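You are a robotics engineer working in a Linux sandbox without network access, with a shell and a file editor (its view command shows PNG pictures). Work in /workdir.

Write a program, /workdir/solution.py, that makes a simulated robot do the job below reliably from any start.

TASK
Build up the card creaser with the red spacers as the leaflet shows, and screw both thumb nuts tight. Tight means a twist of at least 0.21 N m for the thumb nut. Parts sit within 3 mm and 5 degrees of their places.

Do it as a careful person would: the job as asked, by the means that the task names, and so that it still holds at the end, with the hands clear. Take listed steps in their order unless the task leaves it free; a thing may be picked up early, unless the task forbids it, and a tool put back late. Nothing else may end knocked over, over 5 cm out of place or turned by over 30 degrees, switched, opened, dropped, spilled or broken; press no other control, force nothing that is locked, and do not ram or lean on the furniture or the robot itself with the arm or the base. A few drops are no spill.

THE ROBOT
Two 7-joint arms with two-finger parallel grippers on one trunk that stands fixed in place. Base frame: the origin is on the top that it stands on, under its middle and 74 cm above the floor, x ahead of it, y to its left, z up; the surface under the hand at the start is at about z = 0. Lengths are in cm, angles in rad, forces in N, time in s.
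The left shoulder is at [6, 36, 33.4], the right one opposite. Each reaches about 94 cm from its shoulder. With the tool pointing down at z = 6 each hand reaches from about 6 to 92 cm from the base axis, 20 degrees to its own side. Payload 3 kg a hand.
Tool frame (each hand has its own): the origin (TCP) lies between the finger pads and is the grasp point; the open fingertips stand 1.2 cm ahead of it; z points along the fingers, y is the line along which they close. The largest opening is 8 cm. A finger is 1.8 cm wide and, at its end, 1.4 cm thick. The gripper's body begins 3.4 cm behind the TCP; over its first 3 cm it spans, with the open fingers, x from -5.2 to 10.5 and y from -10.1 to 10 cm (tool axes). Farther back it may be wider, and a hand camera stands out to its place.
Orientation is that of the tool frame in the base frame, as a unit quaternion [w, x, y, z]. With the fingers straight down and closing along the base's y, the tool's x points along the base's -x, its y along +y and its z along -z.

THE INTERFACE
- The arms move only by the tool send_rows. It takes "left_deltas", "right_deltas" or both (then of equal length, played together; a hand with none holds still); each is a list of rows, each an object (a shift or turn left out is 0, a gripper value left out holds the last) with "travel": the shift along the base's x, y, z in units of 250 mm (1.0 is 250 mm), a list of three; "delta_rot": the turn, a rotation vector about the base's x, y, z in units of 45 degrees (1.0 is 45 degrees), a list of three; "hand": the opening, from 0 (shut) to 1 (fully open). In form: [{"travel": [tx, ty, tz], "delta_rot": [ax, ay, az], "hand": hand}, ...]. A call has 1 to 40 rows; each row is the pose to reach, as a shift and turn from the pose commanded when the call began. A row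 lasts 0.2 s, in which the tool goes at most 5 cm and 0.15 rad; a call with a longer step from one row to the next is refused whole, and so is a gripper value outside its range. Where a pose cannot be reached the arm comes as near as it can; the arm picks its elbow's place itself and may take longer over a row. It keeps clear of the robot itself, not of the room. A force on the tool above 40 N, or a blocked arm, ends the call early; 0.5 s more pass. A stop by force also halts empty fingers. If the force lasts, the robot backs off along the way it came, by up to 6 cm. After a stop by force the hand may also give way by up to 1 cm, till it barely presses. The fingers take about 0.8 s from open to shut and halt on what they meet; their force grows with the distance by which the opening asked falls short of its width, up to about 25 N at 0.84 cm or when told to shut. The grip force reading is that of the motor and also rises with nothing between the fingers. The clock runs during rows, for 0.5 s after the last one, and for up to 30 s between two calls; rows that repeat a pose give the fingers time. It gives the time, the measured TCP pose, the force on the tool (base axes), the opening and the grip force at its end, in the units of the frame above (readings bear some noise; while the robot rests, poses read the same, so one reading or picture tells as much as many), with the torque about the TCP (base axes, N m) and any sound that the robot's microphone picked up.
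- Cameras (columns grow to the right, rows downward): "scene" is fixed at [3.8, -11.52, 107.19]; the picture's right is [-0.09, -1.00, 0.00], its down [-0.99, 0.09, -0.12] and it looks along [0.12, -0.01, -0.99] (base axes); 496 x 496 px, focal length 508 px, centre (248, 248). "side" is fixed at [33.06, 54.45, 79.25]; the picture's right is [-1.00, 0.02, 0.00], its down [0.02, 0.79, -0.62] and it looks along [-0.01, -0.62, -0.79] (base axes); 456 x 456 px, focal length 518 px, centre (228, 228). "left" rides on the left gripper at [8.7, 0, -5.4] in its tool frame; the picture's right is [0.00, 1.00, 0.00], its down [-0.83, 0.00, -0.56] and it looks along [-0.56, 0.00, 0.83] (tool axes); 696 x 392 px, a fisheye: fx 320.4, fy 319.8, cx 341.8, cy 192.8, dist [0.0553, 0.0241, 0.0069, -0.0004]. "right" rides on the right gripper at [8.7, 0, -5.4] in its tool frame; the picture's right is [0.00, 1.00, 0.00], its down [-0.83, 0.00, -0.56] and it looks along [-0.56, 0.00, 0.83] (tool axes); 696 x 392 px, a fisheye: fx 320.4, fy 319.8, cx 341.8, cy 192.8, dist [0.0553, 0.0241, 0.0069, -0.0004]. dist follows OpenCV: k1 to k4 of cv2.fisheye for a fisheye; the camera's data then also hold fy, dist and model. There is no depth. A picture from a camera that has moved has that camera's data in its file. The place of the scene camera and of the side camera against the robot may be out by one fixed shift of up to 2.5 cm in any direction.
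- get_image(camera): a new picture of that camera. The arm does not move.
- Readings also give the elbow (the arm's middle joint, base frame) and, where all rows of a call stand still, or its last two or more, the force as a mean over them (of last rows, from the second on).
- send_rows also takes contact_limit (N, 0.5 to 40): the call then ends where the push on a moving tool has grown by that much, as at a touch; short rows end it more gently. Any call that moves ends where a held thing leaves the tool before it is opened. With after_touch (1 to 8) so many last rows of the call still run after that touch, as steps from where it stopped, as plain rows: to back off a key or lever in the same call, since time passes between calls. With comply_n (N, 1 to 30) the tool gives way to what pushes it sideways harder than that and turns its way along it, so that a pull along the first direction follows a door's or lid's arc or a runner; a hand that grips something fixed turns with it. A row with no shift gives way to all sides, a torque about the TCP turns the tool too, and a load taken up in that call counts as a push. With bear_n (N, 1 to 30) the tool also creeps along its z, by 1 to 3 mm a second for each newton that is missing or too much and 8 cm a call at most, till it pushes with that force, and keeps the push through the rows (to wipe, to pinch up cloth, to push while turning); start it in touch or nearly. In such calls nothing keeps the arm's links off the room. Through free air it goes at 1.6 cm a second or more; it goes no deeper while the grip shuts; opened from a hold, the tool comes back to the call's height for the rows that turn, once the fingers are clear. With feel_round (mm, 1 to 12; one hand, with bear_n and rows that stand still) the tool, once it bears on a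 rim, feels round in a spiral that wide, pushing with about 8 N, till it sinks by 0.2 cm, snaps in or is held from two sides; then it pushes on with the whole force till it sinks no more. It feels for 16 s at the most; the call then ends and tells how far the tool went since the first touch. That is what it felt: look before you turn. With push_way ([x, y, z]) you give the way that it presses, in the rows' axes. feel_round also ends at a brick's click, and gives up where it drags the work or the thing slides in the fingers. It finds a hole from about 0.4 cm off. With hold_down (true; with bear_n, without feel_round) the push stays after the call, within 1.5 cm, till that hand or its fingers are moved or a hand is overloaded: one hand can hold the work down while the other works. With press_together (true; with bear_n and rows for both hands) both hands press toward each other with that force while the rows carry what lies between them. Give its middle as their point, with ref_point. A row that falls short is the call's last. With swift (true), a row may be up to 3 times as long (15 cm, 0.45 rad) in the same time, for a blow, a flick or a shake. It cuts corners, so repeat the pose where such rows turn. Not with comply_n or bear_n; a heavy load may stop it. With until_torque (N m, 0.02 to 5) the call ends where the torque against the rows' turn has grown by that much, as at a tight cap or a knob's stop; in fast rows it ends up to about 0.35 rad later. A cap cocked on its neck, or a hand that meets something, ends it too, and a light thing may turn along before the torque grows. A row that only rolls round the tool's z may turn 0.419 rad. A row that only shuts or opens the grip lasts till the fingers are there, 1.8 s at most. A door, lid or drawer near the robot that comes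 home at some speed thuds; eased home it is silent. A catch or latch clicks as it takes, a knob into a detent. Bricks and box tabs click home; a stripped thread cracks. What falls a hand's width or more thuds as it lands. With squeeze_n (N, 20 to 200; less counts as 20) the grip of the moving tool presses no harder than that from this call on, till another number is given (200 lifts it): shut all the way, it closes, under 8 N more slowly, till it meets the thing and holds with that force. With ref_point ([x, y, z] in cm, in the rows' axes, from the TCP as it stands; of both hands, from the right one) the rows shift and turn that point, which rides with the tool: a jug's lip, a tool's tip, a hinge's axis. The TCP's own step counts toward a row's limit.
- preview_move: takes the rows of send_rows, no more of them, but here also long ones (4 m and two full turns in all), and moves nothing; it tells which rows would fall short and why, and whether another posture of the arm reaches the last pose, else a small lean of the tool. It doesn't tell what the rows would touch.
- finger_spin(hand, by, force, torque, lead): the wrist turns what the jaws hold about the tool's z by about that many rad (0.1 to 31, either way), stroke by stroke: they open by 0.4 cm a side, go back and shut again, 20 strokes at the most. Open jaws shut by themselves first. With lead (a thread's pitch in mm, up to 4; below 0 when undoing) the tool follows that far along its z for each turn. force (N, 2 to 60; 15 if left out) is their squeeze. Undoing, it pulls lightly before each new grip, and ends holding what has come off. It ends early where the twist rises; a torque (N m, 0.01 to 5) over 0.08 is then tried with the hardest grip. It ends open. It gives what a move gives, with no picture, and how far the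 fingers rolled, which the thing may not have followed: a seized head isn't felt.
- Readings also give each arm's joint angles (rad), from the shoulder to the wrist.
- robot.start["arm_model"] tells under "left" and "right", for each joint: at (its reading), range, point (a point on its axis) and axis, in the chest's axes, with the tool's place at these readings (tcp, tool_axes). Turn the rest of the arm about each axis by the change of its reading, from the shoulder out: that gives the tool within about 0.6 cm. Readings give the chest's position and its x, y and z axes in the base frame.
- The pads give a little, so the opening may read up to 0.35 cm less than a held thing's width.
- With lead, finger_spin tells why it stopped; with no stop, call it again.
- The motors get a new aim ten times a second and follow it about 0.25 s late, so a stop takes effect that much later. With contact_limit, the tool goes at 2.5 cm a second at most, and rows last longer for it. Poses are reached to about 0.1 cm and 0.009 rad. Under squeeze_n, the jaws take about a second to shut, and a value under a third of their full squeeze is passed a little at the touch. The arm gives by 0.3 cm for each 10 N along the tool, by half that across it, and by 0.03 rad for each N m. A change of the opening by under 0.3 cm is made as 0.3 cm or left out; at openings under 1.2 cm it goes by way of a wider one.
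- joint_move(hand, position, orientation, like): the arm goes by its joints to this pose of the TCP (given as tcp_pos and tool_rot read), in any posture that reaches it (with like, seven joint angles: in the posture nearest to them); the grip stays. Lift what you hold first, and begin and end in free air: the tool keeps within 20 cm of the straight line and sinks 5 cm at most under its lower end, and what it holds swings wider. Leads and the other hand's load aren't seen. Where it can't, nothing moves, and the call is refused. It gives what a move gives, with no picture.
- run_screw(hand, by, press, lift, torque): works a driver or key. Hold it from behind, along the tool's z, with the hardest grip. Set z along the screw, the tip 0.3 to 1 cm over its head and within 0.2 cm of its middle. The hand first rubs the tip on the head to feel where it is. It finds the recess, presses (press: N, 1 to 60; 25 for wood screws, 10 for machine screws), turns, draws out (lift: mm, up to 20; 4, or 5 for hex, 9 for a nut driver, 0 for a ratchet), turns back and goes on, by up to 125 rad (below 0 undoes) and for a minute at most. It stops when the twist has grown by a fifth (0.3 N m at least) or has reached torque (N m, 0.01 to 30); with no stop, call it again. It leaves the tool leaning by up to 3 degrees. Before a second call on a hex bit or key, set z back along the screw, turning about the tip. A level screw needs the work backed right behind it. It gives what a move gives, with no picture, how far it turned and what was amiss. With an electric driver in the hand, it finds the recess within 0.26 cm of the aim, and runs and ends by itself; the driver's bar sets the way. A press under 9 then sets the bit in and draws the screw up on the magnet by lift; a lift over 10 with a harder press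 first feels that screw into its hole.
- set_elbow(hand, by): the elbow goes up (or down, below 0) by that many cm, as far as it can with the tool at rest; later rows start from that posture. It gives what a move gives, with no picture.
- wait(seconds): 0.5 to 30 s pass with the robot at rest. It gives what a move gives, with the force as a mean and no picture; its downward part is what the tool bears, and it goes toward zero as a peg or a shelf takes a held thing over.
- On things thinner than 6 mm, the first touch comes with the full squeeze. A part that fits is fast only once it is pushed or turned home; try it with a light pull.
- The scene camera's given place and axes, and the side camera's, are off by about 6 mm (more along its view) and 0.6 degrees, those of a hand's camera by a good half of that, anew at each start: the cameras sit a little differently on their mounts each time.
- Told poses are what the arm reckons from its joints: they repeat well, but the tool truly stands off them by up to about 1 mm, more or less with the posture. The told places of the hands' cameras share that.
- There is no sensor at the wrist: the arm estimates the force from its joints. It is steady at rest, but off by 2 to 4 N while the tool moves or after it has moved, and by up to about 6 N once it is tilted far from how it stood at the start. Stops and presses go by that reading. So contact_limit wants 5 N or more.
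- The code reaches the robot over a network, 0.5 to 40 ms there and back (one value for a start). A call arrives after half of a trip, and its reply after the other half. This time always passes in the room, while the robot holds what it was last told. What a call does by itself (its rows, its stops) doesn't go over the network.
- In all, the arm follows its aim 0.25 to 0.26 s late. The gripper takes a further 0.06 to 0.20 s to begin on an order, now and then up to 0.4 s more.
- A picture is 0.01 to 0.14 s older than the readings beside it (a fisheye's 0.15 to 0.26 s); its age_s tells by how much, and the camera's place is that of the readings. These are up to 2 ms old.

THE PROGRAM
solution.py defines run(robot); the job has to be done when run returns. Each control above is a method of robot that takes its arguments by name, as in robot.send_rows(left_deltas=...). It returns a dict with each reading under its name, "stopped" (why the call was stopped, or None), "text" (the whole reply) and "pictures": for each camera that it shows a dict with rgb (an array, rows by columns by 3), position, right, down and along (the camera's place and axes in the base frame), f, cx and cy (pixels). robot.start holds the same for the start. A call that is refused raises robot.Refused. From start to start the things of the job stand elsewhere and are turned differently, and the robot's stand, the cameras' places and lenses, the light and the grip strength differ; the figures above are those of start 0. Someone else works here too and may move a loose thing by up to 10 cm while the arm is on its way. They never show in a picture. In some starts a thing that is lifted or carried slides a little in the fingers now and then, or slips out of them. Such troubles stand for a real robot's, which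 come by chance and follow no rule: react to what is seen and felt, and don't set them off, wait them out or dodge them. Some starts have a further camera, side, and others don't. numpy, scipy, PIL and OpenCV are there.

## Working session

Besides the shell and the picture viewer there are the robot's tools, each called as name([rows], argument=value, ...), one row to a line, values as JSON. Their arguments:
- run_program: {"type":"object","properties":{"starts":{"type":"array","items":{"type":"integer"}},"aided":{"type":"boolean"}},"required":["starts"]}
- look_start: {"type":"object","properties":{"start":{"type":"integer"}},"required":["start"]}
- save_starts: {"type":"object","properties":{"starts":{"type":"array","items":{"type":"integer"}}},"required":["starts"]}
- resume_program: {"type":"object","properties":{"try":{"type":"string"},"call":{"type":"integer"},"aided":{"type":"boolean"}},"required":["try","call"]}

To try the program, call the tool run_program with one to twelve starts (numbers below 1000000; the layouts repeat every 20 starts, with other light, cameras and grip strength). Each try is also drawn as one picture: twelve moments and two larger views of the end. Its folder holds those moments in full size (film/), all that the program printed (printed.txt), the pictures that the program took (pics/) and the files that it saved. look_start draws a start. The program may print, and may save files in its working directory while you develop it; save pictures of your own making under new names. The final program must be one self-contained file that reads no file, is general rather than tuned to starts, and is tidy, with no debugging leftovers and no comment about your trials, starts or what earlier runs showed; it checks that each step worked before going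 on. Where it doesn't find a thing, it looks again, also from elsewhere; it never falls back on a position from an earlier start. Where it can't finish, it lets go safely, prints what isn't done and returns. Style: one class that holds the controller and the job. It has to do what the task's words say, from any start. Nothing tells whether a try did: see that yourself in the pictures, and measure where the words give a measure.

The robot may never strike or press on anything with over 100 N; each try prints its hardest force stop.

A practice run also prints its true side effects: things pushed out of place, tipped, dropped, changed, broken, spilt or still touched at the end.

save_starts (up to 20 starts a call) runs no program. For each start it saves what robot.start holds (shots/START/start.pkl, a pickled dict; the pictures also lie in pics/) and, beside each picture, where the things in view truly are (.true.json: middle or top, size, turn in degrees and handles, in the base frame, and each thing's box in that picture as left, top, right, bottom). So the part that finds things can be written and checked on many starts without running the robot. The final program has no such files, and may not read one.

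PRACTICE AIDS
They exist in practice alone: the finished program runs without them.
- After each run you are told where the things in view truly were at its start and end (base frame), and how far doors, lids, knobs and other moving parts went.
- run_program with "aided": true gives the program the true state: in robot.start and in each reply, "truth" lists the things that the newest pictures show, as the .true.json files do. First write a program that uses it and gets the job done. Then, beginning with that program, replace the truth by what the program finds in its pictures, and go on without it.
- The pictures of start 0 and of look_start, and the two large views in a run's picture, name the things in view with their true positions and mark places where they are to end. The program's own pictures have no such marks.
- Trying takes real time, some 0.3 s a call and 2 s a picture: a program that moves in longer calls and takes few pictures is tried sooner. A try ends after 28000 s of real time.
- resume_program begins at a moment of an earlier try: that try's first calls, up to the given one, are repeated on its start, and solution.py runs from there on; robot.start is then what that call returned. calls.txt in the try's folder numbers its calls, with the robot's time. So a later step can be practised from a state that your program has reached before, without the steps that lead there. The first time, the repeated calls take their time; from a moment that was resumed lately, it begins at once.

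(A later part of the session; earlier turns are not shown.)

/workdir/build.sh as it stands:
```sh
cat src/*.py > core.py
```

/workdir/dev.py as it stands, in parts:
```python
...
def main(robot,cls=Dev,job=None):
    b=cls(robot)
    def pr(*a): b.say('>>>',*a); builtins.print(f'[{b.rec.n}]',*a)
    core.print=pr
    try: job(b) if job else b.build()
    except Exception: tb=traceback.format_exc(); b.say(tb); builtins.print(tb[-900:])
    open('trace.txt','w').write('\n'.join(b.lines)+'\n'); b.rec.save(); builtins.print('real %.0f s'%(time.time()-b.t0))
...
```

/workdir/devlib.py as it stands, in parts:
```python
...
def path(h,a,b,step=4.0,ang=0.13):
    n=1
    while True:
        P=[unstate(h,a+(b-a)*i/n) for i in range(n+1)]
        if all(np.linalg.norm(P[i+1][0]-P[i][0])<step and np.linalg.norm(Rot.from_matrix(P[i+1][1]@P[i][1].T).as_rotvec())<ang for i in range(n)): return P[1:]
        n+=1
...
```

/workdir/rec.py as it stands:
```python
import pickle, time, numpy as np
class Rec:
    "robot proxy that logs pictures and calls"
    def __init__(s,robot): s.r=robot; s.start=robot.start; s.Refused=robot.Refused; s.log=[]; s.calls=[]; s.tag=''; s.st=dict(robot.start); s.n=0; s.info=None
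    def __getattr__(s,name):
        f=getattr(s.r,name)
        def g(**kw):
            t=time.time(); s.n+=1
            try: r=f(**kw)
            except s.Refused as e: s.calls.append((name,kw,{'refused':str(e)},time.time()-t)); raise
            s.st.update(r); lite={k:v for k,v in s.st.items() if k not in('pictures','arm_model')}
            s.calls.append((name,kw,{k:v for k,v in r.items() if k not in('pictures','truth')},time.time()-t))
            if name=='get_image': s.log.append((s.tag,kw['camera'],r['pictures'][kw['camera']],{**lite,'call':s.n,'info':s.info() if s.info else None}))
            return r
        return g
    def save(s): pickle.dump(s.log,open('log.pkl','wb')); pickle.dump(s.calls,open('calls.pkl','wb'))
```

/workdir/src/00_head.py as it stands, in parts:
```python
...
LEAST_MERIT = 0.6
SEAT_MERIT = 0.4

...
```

```bash
cd /workdir; cat src/30_plan.py src/35_survey.py
```

```text
    # ---------------------------------------------------------------- planning

    @staticmethod
    def part_balls(part):
        """Small balls that line a part's skin."""
        shape = KINDS[part.kind]
        if part.kind == "bridge":
            rim = [(x, y) for x in np.linspace(-1, 1, 12) * (shape.reach - 0.4) for y in (-1.1, 0, 1.1)]
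        else:
            angles = np.linspace(0, 2 * np.pi, int(8 * shape.radius), endpoint=False)
            rim = (shape.radius - 0.4) * np.c_[np.cos(angles), np.sin(angles)]
        levels = np.linspace(1, -1, int(shape.height / 1.1) + 1) * (shape.height / 2 - 0.4)
        points = np.array([(x, y, z) for x, y in rim for z in levels]) @ part.axes.T + part.centre
        return np.c_[points, np.full(len(points), 0.5)]

    def room_balls(self, without=None, finished=False):
        """Balls that cover the leaflet, the loose parts and the creaser, as it is or as it will be when finished."""
        if self.leaflet is None:
            return np.zeros((0, 4))
        sheet = [(LEAFLET.lean * z + 0.5, y, z) for z in np.linspace(0.5, LEAFLET.height, 12)
                 for y in np.linspace(-1, 1, 19) * LEAFLET.half_width]
        plate = [(x, y, 0.3) for x in np.linspace(-1, 1, 10) * (PLATE[0] - 0.4)
                 for y in np.linspace(-1, 1, 15) * (PLATE[1] - 0.4)]
        plate += [(x, side * y, -0.4) for side in (1, -1) for x in (-0.8, 0, 0.8) for y in (8.0, 8.7, 9.4)]
        shafts = [self.shaft(side) + z * UP for side in (0, 1) for z in np.arange(SHAFT_TIP - PLATE[2] - 0.7, 0, -0.8)]
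        groups = [(sheet @ self.leaflet.axes.T + self.leaflet.foot, 1.3),
                  (plate @ self.base.axes.T + self.base.centre, 0.5), (np.array(shafts), 0.8)]
        parts = [part for part in self.parts if part is not without]
        parts += [seat for seat in self.seats if seat.filled or finished]
        return np.vstack([np.c_[points, np.full(len(points), radius)] for points, radius in groups]
                         + [self.part_balls(part) for part in parts])

    def load_boxes(self, hand):
        """What a hand holds, as a box in its tool frame."""
        if self.held is None or self.held.hand != hand:
            return []
        balls = self.part_balls(self.held)
        return [np.c_[balls[:, :3].min(0) - 0.5, balls[:, :3].max(0) + 0.5].ravel()]

    def lay_out_seats(self):
        """Lists the places of all parts on the shafts, in the leaflet's order."""
        height = 0.0
        for kinds in STEPS:
            for side, kind in enumerate(kinds):
                sides = (side,) if len(kinds) == 2 else (0, 1)
                foot = np.mean([self.shaft(k) for k in sides], 0) + height * UP
                self.seats.append(Record(kind=kind, sides=sides, centre=foot + KINDS[kind].height / 2 * UP,
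                                         axes=self.base.axes @ self.turn(UP, np.pi / 2), filled=False))
            height += KINDS[kinds[0]].height

    def fitting_axes(self, hand):
        """The tool over a shaft: its jaws close across the row of shafts, its camera is on the arm's own side."""
        yaw = self.heading(self.base.axes[:, 0])
        return self.tool_axes((yaw + np.pi / 2) % np.pi - np.pi / 2 - SIDE[hand] * np.pi / 2)

    def serves(self, hand, side):
        """Whether a hand can work on a shaft with room to spare."""
        places = self.shaft(side) * [1, 1, 0] + np.outer([SHAFT_TIP - 3, SHAFT_TIP + 6.5], UP)
        joints, reached = self.inverse(hand, places, np.array([self.fitting_axes(hand)] * 2))
        low, high = np.transpose(self.arms[hand]["range"])
        return reached.all() and np.minimum(joints - low, high - joints).min() > 0.1

    def fitters(self, sides=(0, 1)):
        """The hands that serve all of the given shafts."""
        return [hand for hand in SIDE if all((hand, side) in self.aims for side in sides)]

    @classmethod
    def least_height(cls, tilt):
        """How low the TCP may go with fingertips and gripper clear of the table."""
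        return max(PAD.ahead * np.cos(tilt) + PAD.half_width * abs(np.sin(tilt)) + 0.15,
                   0.5 - (CORNERS @ cls.tool_axes(0, tilt)[2]).min())

    @staticmethod
    def level_tilt(held):
        """The tool's tilt at which a held part stands upright."""
        return np.arctan(-held.axes[0, 2] / held.axes[2, 2])

    def grip_choices(self, part, tilts, fine):
        """Ways to take a part, as low as the table allows: for each the TCP, the tool's yaw and its tilt."""
        shape = KINDS[part.kind]
        if not self.upright(part):
            return [(part.centre - np.sign(tilt) * max(0, shape.height / 2 - 1.1) * self.tool_axes(yaw)[:, 0]
                     + max(0, self.least_height(tilt) - shape.radius) * UP, yaw, tilt)
                    for yaw in self.heading(part.axes[:, 2]) + np.array([0, np.pi]) for tilt in RIGHTING_TILTS]
        yaws, shifts = np.linspace(0, 2 * np.pi, 48 if fine else 24, endpoint=False), [0, 0.45, -0.45] if fine else [0]
        if part.kind == "bridge":
            yaws = self.heading(part.axes[:, 0]) + np.array([0, np.pi])
            shifts = [0, -1.5, 1.5, -3, 3] if len(tilts) > 1 else [0]
        foot = part.centre - shape.height / 2 * UP
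        choices = []
        for tilt, shift, lift in product(tilts, shifts, [0, 0.25, 0.5] if fine else [0]):
            sine, cosine = np.sin(tilt), np.cos(tilt)
            height = lift + max(self.least_height(tilt), shape.grip)
            off = 0 if part.kind == "bridge" else shift
            depth = min((PAD.ahead - off * sine) / cosine,
                        (PAD.half_width + np.sign(tilt) * off * cosine) / max(abs(sine), 1e-6))
            if shape.height - (height - depth) > PAD.least_overlap:
                choices += [(foot + [shift * np.cos(yaw), shift * np.sin(yaw), height], yaw, tilt) for yaw in yaws]
        return choices

    def workable(self, hand, choices, opening, balls, swing=0.0):
        """Those of the choices that a hand reaches without touching anything, the best first."""
        places, yaws, tilts = map(np.array, zip(*choices))
        axes = self.tool_axes(yaws, tilts)
        backs = places - APPROACH * axes[:, :, 2]
        near, tall = self.obstacles(hand, balls, self.parked[self.other(hand)])
        near = near[np.linalg.norm(near[:, :3] - places.mean(0), axis=1) - near[:, 3] < 24]
        keep, gaps = np.arange(len(places)), np.full(len(places), np.inf)
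        for share in (0, 0.25, 0.6, 1):
            stops = places[keep] + share * (backs - places)[keep]
            gaps[keep] = np.minimum(gaps[keep], self.hand_gap(stops, axes[keep], opening, near))
            keep = np.flatnonzero(gaps > 0)
            if not len(keep):
                return []
        low, reached_low = self.inverse(hand, places[keep], axes[keep], swing)
        high, reached_high = self.inverse(hand, backs[keep], axes[keep], start=low)
        tall = tall[tall[:, 2] + tall[:, 3] > 3]
        gaps = np.minimum.reduce([gaps[keep], self.arm_gap(hand, low, tall), self.arm_gap(hand, high, tall)])
        limits = np.array(self.arms[hand]["range"])
        slack = np.abs(np.array([low, high])[..., None] - limits).min((0, 2, 3))
        scores = (np.minimum(gaps, 1.5) + 3 * np.minimum(slack, 0.3) - 0.8 * np.abs(tilts[keep])
                  - 0.08 * np.abs(high[:, 6] + 0.6) - 0.1 * np.linalg.norm(places[keep, :2] - places[:, :2].mean(0), axis=1))
        return [Record(hand=hand, place=places[k], axes=axes[k], yaw=yaws[k], tilt=tilts[k], opening=opening,
                       joints=high[n], gap=gaps[n], score=scores[n])
                for n in np.argsort(-scores) if gaps[n] > 0 and reached_low[n] and reached_high[n] for k in [keep[n]]]

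    def grips(self, part, hands, tilts=(0.0,), fine=False, swing=0.0, finished=False):
        """Workable grips on a part, the best first, leaving out any like those that the robot turned down."""
        balls = self.room_balls(without=part, finished=finished)
        choices = self.grip_choices(part, tilts, fine)
        grips = [grip for hand in hands
                 for grip in self.workable(hand, choices, 2 * KINDS[part.kind].radius + JAW_PLAY, balls, swing)]
        return sorted((grip for grip in grips if not self.like_turned_down(grip)), key=lambda grip: -grip.score)

    def like_turned_down(self, grip):
        """Whether this grip failed before, or two others by the same arm in the same lean."""
        alike = [bad for bad in self.turned_down if grip.hand == bad.hand and np.linalg.norm(grip.place - bad.place) < 1.5
                 and abs(grip.tilt - bad.tilt) < 0.1 and abs(grip.joints[2] - bad.joints[2]) < 0.2]
        return len(alike) > 1 or any(np.abs(grip.axes - bad.axes).max() < 0.4 for bad in alike)

    def ready(self, part, finished=False):
        """Whether a part can be taken from straight above by a hand that serves both shafts."""
        return self.upright(part) and bool(self.grips(part, self.fitters(), finished=finished))

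    def awkward_grip(self, part, finished=False):
        """The best grip by either hand, sought ever more widely: leant, off the middle, with the elbow swung out."""
        best = None
        for tilts, fine, swings in [(TILTS, False, [0]), (FINE_TILTS, True, [0]), (TILTS, False, [0.5, -0.5, 1, -1])]:
            for swing in swings:
                for grip in self.grips(part, SIDE, tilts, fine, swing, finished)[:1]:
                    best = grip if best is None or grip.score > best.score else best
            if best is not None and best.gap > 0.5:
                break
        return best

    def open_spot(self):
        """A way to stand the held part on a free spot where it is ready to be fitted, and the part as it will stand."""
        held, shape = self.held, KINDS[self.held.kind]
        balls = self.room_balls()
        solid = np.vstack([balls, self.trunk_balls()])
        solid = solid[solid[:, 2] - solid[:, 3] < 12]
        spots = self.base.centre[:2] + np.mgrid[-10:24:2, -44:45:2].reshape(2, -1).T
        room = (np.linalg.norm(spots[:, None] - solid[:, :2], axis=2) - solid[:, 3]).min(1) - shape.reach
        stretch = {hand: np.abs(np.linalg.norm(spots - self.parked[hand][1, :2], axis=1) - 52) for hand in SIDE}
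        stretch = np.maximum(np.min([stretch[hand] for hand in self.fitters()], 0), stretch[held.hand])
        worth = (np.minimum(room, 4.5) - 0.3 * np.maximum(stretch - 14, 0)
                 - 0.02 * np.linalg.norm(spots - self.pose(held.hand)[0][:2], axis=1))
        tilt = np.clip(self.level_tilt(held), *TILT_RANGE)
        axes = self.tool_axes(0, tilt)
        height = max(0.4 - (self.part_balls(held)[:, :3] @ axes[2]).min(), self.least_height(tilt))
        offset = (axes @ held.centre) * [1, 1, 0]
        for spot in [spots[k] for k in np.argsort(-worth) if room[k] > 2][:60:2]:
            choices = [(np.r_[spot, height] - self.turn(UP, yaw) @ offset, yaw, tilt) for yaw in np.arange(12) * np.pi / 6]
            for way in self.workable(held.hand, choices, 2 * shape.radius + JAW_PLAY, balls)[:3]:
                moved = Record(kind=held.kind, centre=np.r_[spot, shape.height / 2], axes=self.turn(UP, way.yaw))
                if way.gap > 0.5 and not self.like_turned_down(way) and self.ready(moved, finished=True):
                    return way, moved
        raise Setback(f"there is no free spot for the {held.kind}")

    # ---------------------------------------------------------------- taking stock

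    def look_round(self, posts):
        """Pictures from those of the posts that each hand can get to."""
        views = []
        for hand in sorted(SIDE, key=lambda hand: SIDE[hand] * self.pose(hand)[0][1]):
            self.make_way_for(hand)
            for post in posts:
                try:
                    self.take_post(hand, post)
                except Setback:
                    continue
                views.append(self.look(hand))
        return views

    def find_base(self, views):
        """The creaser's base, turned so that the yellow dot is on its +y side. The cameras' mounts are fitted with it."""
        yaws = np.arange(20) * np.pi / 20
        for place, number in self.peaks(views, "green", PLATE[2], [self.stencil(*PLATE[:2], yaw) for yaw in yaws], 0.3)[:2]:
            for yaw in (yaws[number], yaws[number] - np.pi):
                guess = Record(kind="base", centre=np.r_[place, PLATE[2] / 2], axes=self.turn(UP, yaw))
                base = self.fit(views, guess, [1, 1, 0, 0, 0, 0.1], (8, 5, 3, 2), calibrate=True)
                dot = base.centre + base.axes @ [DOT.x, SHAFT_Y, PLATE[2] / 2]
                yellow = [self.likeness(self.sample(view.image, self.project(view, dot[None, None])), "yellow").item()
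                          for view in views]
                if sorted(yellow)[-2] > 0.5 and np.sort(base.agreement)[-2] > 0.5:
                    return base
        return None

    def take_aim(self, views):
        """Looks at the base from close by, to fit the mounts and to learn where each hand has each shaft."""
        views, sights = list(views), {}
        for hand in sorted(SIDE, key=lambda hand: SIDE[hand] * self.pose(hand)[0][1]):
            self.make_way_for(hand)
            axes = self.fitting_axes(hand)
            stops = [(side, self.shaft(side) * [1, 1, 0] + (SHAFT_TIP + above) * UP, axes)
                     for side in (0, 1) if self.serves(hand, side) for above in (12, 3.8)]
            for turned in self.turn(UP, np.radians([-90, 0, 90])) @ axes:
                places = self.base.centre * [1, 1, 0] + (SHAFT_TIP + 5.5) * UP + VIEW_SHIFTS @ turned[:, :2].T
                reached = self.inverse(hand, places, np.array([turned] * len(places)))[1]
                stops += [(None, place, turned) for place in places[reached][:1]]
            for side, place, axes in stops:
                try:
                    self.travel(hand, place, axes)
                except Setback:
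                    continue
                views.append(self.look(hand))
                if side is not None and place[2] < SHAFT_TIP + 4:
                    sights[hand, side] = views[-1]
        self.base = self.fit(views, self.base, [1, 1, 0, 0, 0, 0.1], (10, 6, 4, 2, 2), calibrate=True)
        fits = {key: self.fit([view], self.base, [0.1, 0.1, 0.1, 0, 0, 0], (3, 2)) for key, view in sights.items()}
        self.aims = {key: fit.centre - self.base.centre for key, fit in fits.items() if fit.agreement[0] > 0.5}
        if not self.fitters():
            raise Setback("no hand has a good view of both shafts")
        self.lay_out_seats()

    def wanted(self, kind):
        """How many loose parts of a kind there should be."""
        if kind == "short spacer":
            return 2
        return sum(seat.kind == kind and not seat.filled for seat in self.seats)

    def missing(self):
        return [kind for kind in KINDS if kind != "short spacer"
                and sum(part.kind == kind for part in self.parts) < self.wanted(kind)]

    def take_in(self, candidates):
        """Adds the best candidates that are wanted and do not overlap a known part."""
        for part in sorted(candidates, key=lambda part: -part.merit):
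            apart = all(np.linalg.norm((part.centre - known.centre)[:2]) > KINDS[part.kind].radius + KINDS[known.kind].radius - 0.6
                        for known in self.parts)
            if part.merit > LEAST_MERIT and apart and sum(known.kind == part.kind for known in self.parts) < self.wanted(part.kind):
                self.parts.append(part)

    def survey(self):
        """Finds the base, the leaflet and all loose parts, looking from further posts if any is missing."""
        views = []
        for posts in (LOOKOUTS, MORE_LOOKOUTS):
            views += self.look_round(posts)
            if not self.seats:
                self.base = self.find_base(views)
                self.leaflet = self.base and self.find_leaflet(views)
                if self.leaflet is None:
                    continue
                self.take_aim(views)
                self.leaflet = self.find_leaflet(views) or self.leaflet
            self.parts = []
            self.take_in([part for kind in KINDS if self.wanted(kind) for part in self.candidates(views, kind)])
            self.take_in([part for kind in self.missing() if kind != "bridge" for part in self.candidates(views, kind, lying=True)])
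            if not self.missing():
                break
        if not self.seats:
            raise Setback("the base or the leaflet is not to be seen")
```

```bash
cd /workdir; cat src/40_job.py; cat dev.py; cat ed1.py | head -40; cat t4.py
```

```text
    # ---------------------------------------------------------------- handling parts

    def approach(self, way):
        """Takes the tool to where it looks at a grip from, or sets a part down from."""
        self.make_way_for(way.hand)
        try:
            self.travel(way.hand, way.place - APPROACH * way.axes[:, 2], way.axes, way.joints)
        except Refusal:
            self.turned_down.append(way)
            raise

    def lower(self, way, place, axes):
        """Feels its way from there to the table, if the robot agrees, and returns how far it fell short."""
        rows = self.rows(way.hand, place, axes, step=0.4)
        if "every row is in reach" not in self.call("preview_move", **{way.hand + "_deltas": rows})["text"]:
            self.turned_down.append(way)
            raise Setback(f"the {way.hand} hand cannot get down to {np.round(place)}")
        for _ in range(2):
            self.move(way.hand, place, axes, step=0.4, contact_limit=8)
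            short = np.linalg.norm(self.pose(way.hand)[0] - place)
            if short < 0.25:
                break
        return short

    def back_off(self, hand):
        place, axes = self.commanded[hand]
        self.move(hand, place - APPROACH * axes[:, 2], step=1.5)

    def check_hold(self):
        """Makes sure that the jaws still stand at the width of the part that they took."""
        if abs(self.opening(self.held.hand) - 2 * KINDS[self.held.kind].radius) > 0.5:
            raise self.loss()

    def take(self, part, grip):
        """Closes the jaws on a part and notes how it sits between them."""
        hand = grip.hand
        yaw = 0.1 if part.kind == "bridge" or not self.upright(part) else 0
        self.set_jaws(hand, grip.opening)
        self.approach(grip)
        far = self.look(hand)
        seen = self.seek(far, part, [0.3, 0.3, 0, 0, 0, yaw], [(x, y, 0) for x in (0, 0.5, -0.5) for y in (0, 0.5, -0.5)])
        if seen.merit < 0.45:
            self.in_doubt = True
            self.turned_down.append(grip)
            raise Setback(f"the {part.kind} is no longer where it was")
        turn = seen.axes @ part.axes.T
        short = self.lower(grip, seen.centre + turn @ (grip.place - part.centre), turn @ grip.axes)
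        self.in_doubt = True
        near = self.look(hand)
        seen = self.fit([far, near], seen, [0.2, 0.2, 0.1, 0, 0, yaw], (6, 3, 2))
        if short > 0.25 or self.fit([near], seen, [0.2, 0.2, 0.2, 0, 0, yaw], (6, 3, 2)).agreement[0] < 0.4:
            self.turned_down.append(grip)
            self.back_off(hand)
            raise Setback(f"the {part.kind} is not between the fingers")
        self.set_jaws(hand, 0)
        view = self.look(hand)
        if abs(self.opening(hand) - 2 * KINDS[part.kind].radius) > 0.5:
            self.turned_down.append(grip)
            self.set_jaws(hand, grip.opening)
            self.back_off(hand)
            raise Setback(f"the jaws did not close on the {part.kind}")
        place, axes = self.pose(hand)
        seen.centre = seen.centre - axes[:, 1] * ((seen.centre - place) @ axes[:, 1])
        gripped = self.fit([view], seen, [0.1, 0.1, 0, 0, 0, yaw], (6, 3, 2))
        self.held = Record(kind=part.kind, hand=hand, centre=((seen.centre + gripped.centre) / 2 - place) @ axes,
                           axes=axes.T @ gripped.axes, agreement=gripped.agreement[0])
        self.parts = [other for other in self.parts if other is not part]
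        self.in_doubt = False

    def inspect_hold(self):
        """Looks whether the held part has slid in the fingers, and notes where it is now."""
        held = self.held
        view = self.look(held.hand)
        self.check_hold()
        place, axes = self.pose(held.hand)
        expected = Record(kind=held.kind, centre=place + axes @ held.centre, axes=axes @ held.axes)

        def moved(seen):
            return np.linalg.norm(seen.centre - expected.centre) > 0.2 or np.abs(seen.axes - expected.axes).max() > 0.025

        seen = self.fit([view], expected, [0, 0.05, 0.2, 0, 0.1, 0], (6, 3, 2), axes)
        if moved(seen) or abs((seen.centre - expected.centre) @ axes[:, 2]) > 0.08 or seen.agreement[0] < 0.8 * held.agreement:
            shifts = [(x, 0, z) for x in (0, 0.35, -0.35) for z in (0, 0.3, 0.6, 0.9, -0.3)]
            seen = self.seek(view, expected, IN_PADS, shifts, axes)
            held.centre, held.axes = (seen.centre - place) @ axes, axes.T @ seen.axes

    def let_go(self):
        held, self.held = self.held, None
        self.set_jaws(held.hand, 2 * KINDS[held.kind].radius + JAW_PLAY)

    def set_down(self):
        """Stands the held part on a free spot."""
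        self.inspect_hold()
        way, moved = self.open_spot()
        self.approach(way)
        self.lower(way, way.place, way.axes)
        self.check_hold()
        self.let_go()
        self.parts.append(moved)
        self.back_off(way.hand)

    def bring_out(self, part):
        """Moves a part that lies awkwardly to a spot where it can be taken from straight above."""
        grip = self.awkward_grip(part)
        if grip is None:
            raise Setback(f"no hand gets at the {part.kind} at {np.round(part.centre[:2])}")
        self.take(part, grip)
        self.back_off(grip.hand)
        self.set_down()

    def clear_round_base(self):
        """Brings out the parts that the growing stacks would shut in."""
        for part in list(self.parts):
            near = np.linalg.norm(part.centre - self.base.centre) < 20 and not self.over(part, self.next_seat())
            if near and part.kind != "short spacer" and not self.ready(part, finished=True):
                later = self.awkward_grip(part, finished=True)
                if later is None or later.gap < 0.5:
                    now = self.awkward_grip(part)
                    if now is not None and (later is None or now.gap > later.gap + 0.05):
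                        self.bring_out(part)

    def fetch(self, seat):
        """Takes hold of a part for a seat from straight above, bringing one out first if need be."""
        for _ in range(2):
            parts = [part for part in self.parts if part.kind == seat.kind]
            parts = [part for part in parts if self.over(part, seat)] or parts
            if not parts:
                self.in_doubt = True
                raise Setback(f"no {seat.kind} is to be seen")
            ways = [(part, grip) for part in parts if self.upright(part) for grip in self.grips(part, self.fitters(seat.sides))[:1]]
            if ways:
                part, grip = max(ways, key=lambda way: min(way[1].gap, 0.8) - 0.05 * np.linalg.norm(way[0].centre - seat.centre))
                self.take(part, grip)
                return part
            grips = [self.awkward_grip(part) for part in parts]
            self.bring_out(parts[np.argmax([-np.inf if grip is None else grip.score for grip in grips])])
        raise Setback(f"no {seat.kind} can be taken from above")

    @staticmethod
    def over(part, seat):
        return np.linalg.norm((part.centre - seat.centre)[:2]) < 0.6

    # ---------------------------------------------------------------- building

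    def seated_pose(self, seat):
        """The tool's pose with the held part on its seat."""
        held = self.held
        axes = self.fitting_axes(held.hand)
        up = axes @ held.axes[:, 2]
        axes = self.turn(np.cross(up * np.sign(up[2]), UP), 1.0) @ axes
        if seat.kind == "bridge":
            skew = self.heading(seat.axes[:, 0]) - self.heading(axes @ held.axes[:, 0])
            axes = self.turn(UP, (skew + np.pi / 2) % np.pi - np.pi / 2) @ axes
        return seat.centre + self.aim(held.hand, seat) - axes @ held.centre, axes

    def aim(self, hand, seat):
        return np.mean([self.aims[hand, side] for side in seat.sides], 0)

    def start_thread(self, hand):
        """Turns the held nut a little while bearing on the stud, and tells by a light pull whether it has caught."""
        rows = [{"delta_rot": [0, 0, -k / 8]} for k in range(1, 9)]
        self.call("send_rows", **{hand + "_deltas": rows}, bear_n=4)
        self.commanded[hand] = self.pose(hand)
        return self.move(hand, self.pose(hand)[0] + 0.6 * UP, step=0.06, contact_limit=7) is not None

    def thread_on(self, seat):
        """Lowers the held part onto its shaft as far as the gripper can follow, trying round about if it is blocked."""
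        hand = self.held.hand
        foot = seat.centre[2] - KINDS[seat.kind].height / 2
        place, axes = self.seated_pose(seat)
        self.travel(hand, place + (SHAFT_TIP + 2 - foot) * UP, axes)
        for nudge in NUDGES:
            self.inspect_hold()
            if abs(self.level_tilt(self.held)) > (0.04 if seat.kind == "nut" else 0.15):
                raise Setback(f"the {seat.kind} has turned in the fingers")
            place, axes = self.seated_pose(seat)
            place = place + axes[:, :2] @ nudge
            self.swing_to(hand, self.joints(hand), place + (SHAFT_TIP + 1 - foot) * UP, axes)
            lowest = SHAFT_TIP + 0.5 + HAND_BOXES[0, 5] + 7 * abs(axes[2, 0])
            self.move(hand, np.r_[place[:2], max(place[2], lowest)], step=0.13, contact_limit=FITTING_PUSH)
            self.check_hold()
            reached = foot + self.pose(hand)[0][2] - place[2]
            if self.start_thread(hand) if seat.kind == "nut" else reached < max(foot + 0.4, SHAFT_SHOULDER - 0.5):
                return
            self.move(hand, place + (SHAFT_TIP + 1.5 - foot) * UP, step=0.5, contact_limit=15)
        raise Setback(f"the {seat.kind} does not go on its shaft")

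    def rise(self, hand):
        """Takes the open hand straight up, clear of the shafts, and raises the elbow if it has swung out."""
        self.move(hand, self.commanded[hand][0] * [1, 1, 0] + (SHAFT_TIP + 5) * UP, step=1.5)
        if abs(self.joints(hand)[2]) > 0.4:
            with suppress(Refusal):
                self.call("set_elbow", hand=hand, by=20)

    def inspect_seat(self, hand, seat):
        """Looks at a seat from two sides, and gives the part that is on it or is stuck above it, if there is one."""
        expected = seat.centre + self.aim(hand, seat)
        self.make_way_for(hand)
        views = []
        for axes in self.turn(UP, SIDE[hand] * np.radians([0, -90, 90])) @ self.fitting_axes(hand):
            if len(views) < 2:
                with suppress(Refusal):
                    self.travel(hand, expected * [1, 1, 0] + (SHAFT_TIP + 5) * UP, axes)
                    views.append(self.look(hand))
        if not views:
            raise Setback(f"the seat of the {seat.kind} cannot be looked at")
        foot = seat.centre[2] - KINDS[seat.kind].height / 2
        guesses = [Record(kind=seat.kind, centre=expected + lift * UP, axes=seat.axes)
                   for lift in (0, 0.4, SHAFT_SHOULDER - foot, SHAFT_TIP - foot) if lift >= 0]
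        fits = [self.fit(views, guess, [0.1, 0.1, 0.2, 0, 0, 0], (6, 3, 2)) for guess in guesses]
        for part in fits:
            part.merit = np.mean([self.merit(view, part) for view in views])
            part.seated = abs(part.centre[2] - expected[2]) < 0.4
        best = max(fits, key=lambda part: part.merit + 0.1 * part.seated)
        return best if best.merit > SEAT_MERIT else None

    def tighten(self, hand):
        """Runs a nut down its thread until the twist has risen twice running, and then leans on it once more."""
        rolled, stops = 0.0, 0
        while stops < 2 and rolled < THREAD.most_roll:
            reply = self.call("finger_spin", hand=hand, by=float(np.clip(THREAD.roll - rolled, 6, 18)), lead=THREAD.pitch_mm,
                              torque=THREAD.twist)
            rolled += max(2.0, float(reply.get("fingers rolled", 6)))
            stops = stops + 1 if reply["stopped"] else 0
        self.call("finger_spin", hand=hand, by=3, lead=THREAD.pitch_mm, torque=THREAD.last_twist)
        self.commanded[hand] = self.pose(hand)

    def fill(self, seat):
        """Puts a part on its seat and makes sure that it is there."""
        part = self.fetch(seat)
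        hand = self.held.hand
        if not (seat.kind == "nut" and self.over(part, seat) and self.start_thread(hand)):
            self.back_off(hand)
            self.thread_on(seat)
        self.in_doubt = True
        if seat.kind == "nut":
            self.held = None
            self.tighten(hand)
        self.held = None
        self.set_jaws(hand, max(self.opening(hand), 2 * KINDS[seat.kind].radius + JAW_PLAY))
        self.rise(hand)
        part = self.inspect_seat(hand, seat)
        if part is None or not part.seated:
            raise Setback(f"the {seat.kind} is not on its seat")
        seat.filled, self.in_doubt = True, False

    def next_seat(self):
        return next((seat for seat in self.seats if not seat.filled), None)

    def take_stock(self):
        """Finds out how things stand, at the start and after a setback: on the table, and on the next seat."""
        started = bool(self.seats)
        self.park()
        self.survey()
        seat = self.next_seat()
        if started and sum(part.kind == seat.kind for part in self.parts) < self.wanted(seat.kind):
            part = self.inspect_seat(self.fitters(seat.sides)[0], seat)
            if part is not None and part.seated and seat.kind != "nut":
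                seat.filled = True
            elif part is not None:
                self.parts.append(part)
        self.in_doubt = False
        self.clear_round_base()

    def recover(self):
        """Frees the hand after a setback: a part that is still held is stood on the table."""
        if self.held is not None:
            self.set_down()

    def build(self):
        setbacks = 0
        while setbacks < TRIES and not (self.seats and self.seats[-1].filled):
            try:
                self.recover()
                if self.in_doubt:
                    self.take_stock()
                self.fill(self.next_seat())
                setbacks = 0
            except Setback as setback:
                print(f"Setback: {setback}.")
                setbacks += 1
        try:
            self.recover()
            self.park()
        except Setback as setback:
            print(f"Setback: {setback}.")
        undone = [seat.kind for seat in self.seats if not seat.filled]
        if undone or not self.seats:
            print("Not done:", ", ".join(undone) or "anything")
        else:
            print("The creaser is built and both nuts are tight.")


def run(robot):
    CreaserBuilder(robot).build()
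import sys,time,pickle,inspect,traceback,builtins
sys.path.insert(0,'/workdir')
import core
from core import *
from rec import Rec
np.set_printoptions(precision=2,suppress=True,linewidth=200)
TRACE=['survey','take_aim','pick','set_down','bring_out','thread_on','inspect_hold','tighten','height_on_shaft','caught','lower','settle','recover','clear_round_base']
class Dev(CreaserBuilder):
    def __init__(s,robot):
        s.rec=Rec(robot); s.lines=[]; super().__init__(s.rec); s.lines=[]; s.t0=time.time(); s.fits=[]
        s.rec.info=lambda:dict(mounts=dict(s.mounts),base=s.base,held=s.held and Record(**vars(s.held)),aims=dict(s.aims),seat=sum(x.filled for x in s.seats),snap=pickle.dumps({k:v for k,v in vars(s).items() if k in('mounts','parts','base','leaflet','seats','aims','held','turned_down','in_doubt','commanded')}))
    def say(s,*a): s.lines.append(f"[{s.rec.n} t{s.state['t']:.0f} r{time.time()-s.t0:.0f}] "+' '.join(str(x) for x in a))
    def look(s,hand):
        s.rec.tag=inspect.stack()[1].function; v=super().look(hand); v.n=len(s.rec.log)-1; return v
    def call(s,control,**k):
        r=super().call(control,**k)
        if r.get('stopped') or control=='finger_spin':
            h=k.get('hand') or [x for x in SIDE if x+'_deltas' in k][0]
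            s.say('   ',control,'STOP',str(r.get('stopped'))[:70],s.pose(h)[0],r.get(h+'_force'),r.get('fingers rolled',[l for l in r['text'].split('\n') if 'rolled' in l] or ''),'open',s.opening(h))
        snd=[l for l in r.get('text','').split('\n') if l.startswith(('sound','heard'))]
        if snd: s.say('    SOUND',snd)
        return r
    def fit(s,views,part,freedom,reaches=(5,3,2),frame=np.eye(3),calibrate=False):
        f=super().fit(views,part,freedom,reaches,frame,calibrate); who=inspect.stack()[1].function
        if who in('take','inspect_hold'):
            s.say('    fit',who,[v.n for v in views],f.centre,'d',(f.centre-part.centre)@frame*10,'rot',np.degrees(Rotation.from_matrix(frame.T@f.axes@part.axes.T@frame).as_rotvec()).round(1),f.agreement)
        return f
    def seek(s,view,part,freedom,shifts,frame=np.eye(3)):
        f=super().seek(view,part,freedom,shifts,frame); who=inspect.stack()[1].function
        s.say('    seek',who,view.n,f.centre,'d',(f.centre-part.centre)@frame*10,'rot',np.degrees(Rotation.from_matrix(frame.T@f.axes@part.axes.T@frame).as_rotvec()).round(1),f.agreement,round(f.merit,2)); return f
    def survey(s):
        super().survey(); s.say('SURVEY',s.base.centre,{k[0][0]+str(k[1]):(v*10).round(1).tolist() for k,v in s.aims.items()},'missing',s.missing(),' '.join(f"{p.kind[:3]}{'' if s.upright(p) else '~'}{p.centre[0]:.1f},{p.centre[1]:.1f}/{p.merit:.2f}" for p in s.parts))
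    def take(s,part,g):
        s.say('PICK',part.kind,part.centre,g.hand,np.degrees([g.yaw,g.tilt]).round(),'gap %.1f'%g.gap); super().take(part,g); s.say('  held',s.held.centre,'open',s.opening(g.hand))
    def inspect_seat(s,hand,seat):
        p=super().inspect_seat(hand,seat); s.say('  SEAT',seat.kind,p and (((p.centre-seat.centre)*10).round(1).tolist(),p.agreement.round(2).tolist(),round(float(p.merit),2))); return p
    def set_down(s): super().set_down(); s.say('  SETDOWN',s.parts[-1].centre)
    def thread_on(s,seat):
        super().thread_on(seat); s.say('  ON',seat.kind,seat.sides,s.pose(s.held.hand)[0],'err',(s.pose(s.held.hand)[0]-s.seated_pose(seat)[0])*10)
def main(robot,cls=Dev,job=None):
    b=cls(robot)
    def pr(*a): b.say('>>>',*a); builtins.print(f'[{b.rec.n}]',*a)
    core.print=pr
    try: job(b) if job else b.build()
    except Exception: tb=traceback.format_exc(); b.say(tb); builtins.print(tb[-900:])
    open('trace.txt','w').write('\n'.join(b.lines)+'\n'); b.rec.save(); builtins.print('real %.0f s'%(time.time()-b.t0))
def resumed(robot,layout):
    import pickle
    s=pickle.load(open(f'/workdir/shots/{layout%20}/start.pkl','rb'))
    for k in('arm_model','chest position'): robot.start.setdefault(k,s[k])
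    return robot
import re,glob
def find(test):
    fs=[f for f in sorted(glob.glob('src/*.py')) if test(open(f).read())]; assert len(fs)==1,fs; return fs[0]
def sub(*x):
    a,b=x[-2:]
    try: f=find(lambda s:a in s)
    except AssertionError as e: raise SystemExit(f'sub {a!r} {e}')
    s=open(f).read(); assert s.count(a)==1,(f,a,s.count(a)); open(f,'w').write(s.replace(a,b))
def method(*x):
    name,new=x[-2:]; f=find(lambda s:'    def '+name+'(' in s)
    s=open(f).read(); m=re.search(r'^(    @\w+\n)?    def '+name+r'\(.*?(?=^\n*    (?:def |@|# -----)|^\n*def |^\n*\Z)',s,re.S|re.M); assert m,name
    open(f,'w').write(s[:m.start()]+new.strip('\n')+('\n' if new.strip() else '')+s[m.end()+(0 if new.strip() else 1):])
from off import *
import json,sys
from truth import truth
bases=json.load(open('bases.json'))
def setup(i):
    b=CreaserBuilder(Fake(i)); by=min((-13,-3,7),key=lambda y:abs(y-bases[str(i)][1]))
    b.base=Record(kind='base',centre=np.array([23.5,by,.7]),axes=np.eye(3))
    for t in truth(i):
        c=np.array(t['centre'],float); A=b.turn(UP,np.radians(t['yaw']))
        if 'leaflet' in t['name']: A=A@b.turn(UP,np.pi/2); b.leaflet=Record(foot=c*[1,1,0]-9.2*A[:,0],axes=A)
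        else: b.parts.append(Record(kind=NAME[t['name']],centre=c,axes=A))
    if b.leaflet is None: b.leaflet=Record(foot=np.array([48.,0,0]),axes=np.eye(3))
    b.lay_out_seats(); b.aims={(h,s):0 for h in SIDE for s in(0,1) if b.serves(h,s)}
    return b
if __name__=='__main__':
  for i in map(int,sys.argv[1:]):
    b=setup(i); t=time.time(); out=[]
    for p in b.parts:
        if p.kind=='short spacer' or b.ready(p,True): continue
        s=f'{p.kind}{p.centre[:2].round().astype(int).tolist()}'
        if b.ready(p): s+='R'
        g=b.awkward_grip(p,True)
        if g is None or g.gap<.5: s+='!' if g is None else '?'; g=b.awkward_grip(p)
        if g is None: s+='NONE'
        else:
            s+=f'{g.hand[0]}/t{np.degrees(g.tilt):.0f}/g{g.gap:.1f}'+(f'/sw{g.joints[2]:.1f}' if abs(g.joints[2])>.1 else '')
            b.held=Record(kind=p.kind,hand=g.hand,centre=(p.centre-g.place)@g.axes,axes=g.axes.T@p.axes)
            try: w,m=b.open_spot()
            except Setback: s+='NOSPOT'
        if g is None or g.gap<.8 or '?' in s or '!' in s or 'NOS' in s: out.append(s)
    print(i,len(b.parts),b.base.centre[1],''.join(h[0]+str(s) for h,s in b.aims),' '.join(out),'%.0fs'%(time.time()-t),flush=True)
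```

```bash
cd /workdir; export OMP_NUM_THREADS=1; sed -i 's/^SEAT_MERIT = 0.4/SEAT_MERIT = 0.33/' src/00_head.py; sh build.sh; cat > solution.py <<'E'
import sys; sys.path.insert(0,'/workdir')
import dev
def run(robot): dev.main(robot)
E
(timeout 500 python t4.py 0 1 2 3 4 5 6 7 8 9 > o1.txt 2>&1 &  timeout 500 python t4.py 10 11 12 13 14 15 16 17 18 19 > o2.txt 2>&1; wait); cat o1.txt o2.txt
```

```text
0 14 -3.0 l0l1r0r1 collar[10, -24]?r/t51/g0.2 collar[16, 1]R?l/t12/g0.5 6s
1 14 7.0 l1r0r1  4s
2 14 -3.0 l0l1r0r1 collar[14, 26]?l/t48/g0.4 5s
3 14 7.0 l1r0r1 collar[13, 6]?r/t0/g1.1/sw1.0 nut[29, -2]Rr/t-10/g0.7 6s
4 14 -13.0 l0l1 roller[17, -29]?r/t48/g0.9 9s
5 13 -3.0 l0l1r0r1  9s
6 14 -3.0 l0l1r0r1 wheel[10, 1]!r/t-24/g0.2 7s
7 14 -3.0 l0l1r0r1 wheel[8, 23]?r/t-24/g0.4 roller[11, 0]!r/t-24/g0.2 9s
8 14 -13.0 l0l1  2s
9 13 -3.0 l0l1r0r1 collar[14, 3]R?l/t0/g1.3 4s
10 14 7.0 l1r0r1 wheel[16, 21]?r/t-5/g0.8 11s
11 14 -3.0 l0l1r0r1 collar[11, 2]?r/t-18/g0.3 collar[13, -5]R?r/t-10/g1.0 10s
12 14 -3.0 l0l1r0r1 nut[12, 3]Rr/t-14/g0.7 7s
13 14 7.0 l1r0r1 bridge[31, 0]?l/t0/g0.4/sw0.5 collar[17, -30]?r/t48/g0.2 7s
14 14 -13.0 l0l1 collar[5, -16]l/t35/g0.7 11s
15 14 -3.0 l0l1r0r1 bridge[14, 3]?r/t35/g0.3 3s
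16 13 -3.0 l0l1r0r1 bridge[9, -12]l/t8/g0.8 collar[11, 22]r/t-20/g0.7 1s
17 14 -3.0 l0l1r0r1 bridge[8, 10]l/t-20/g0.5 nut[42, -12]r/t24/g0.5 2s
18 13 -13.0 l0l1 bridge[31, -5]r/t24/g0.6 collar[3, -19]l/t-21/g0.6 nut[10, -12]l/t-10/g0.7 9s
19 14 7.0 l1r0r1 wheel[14, 9]r/t16/g0.6 8s
```

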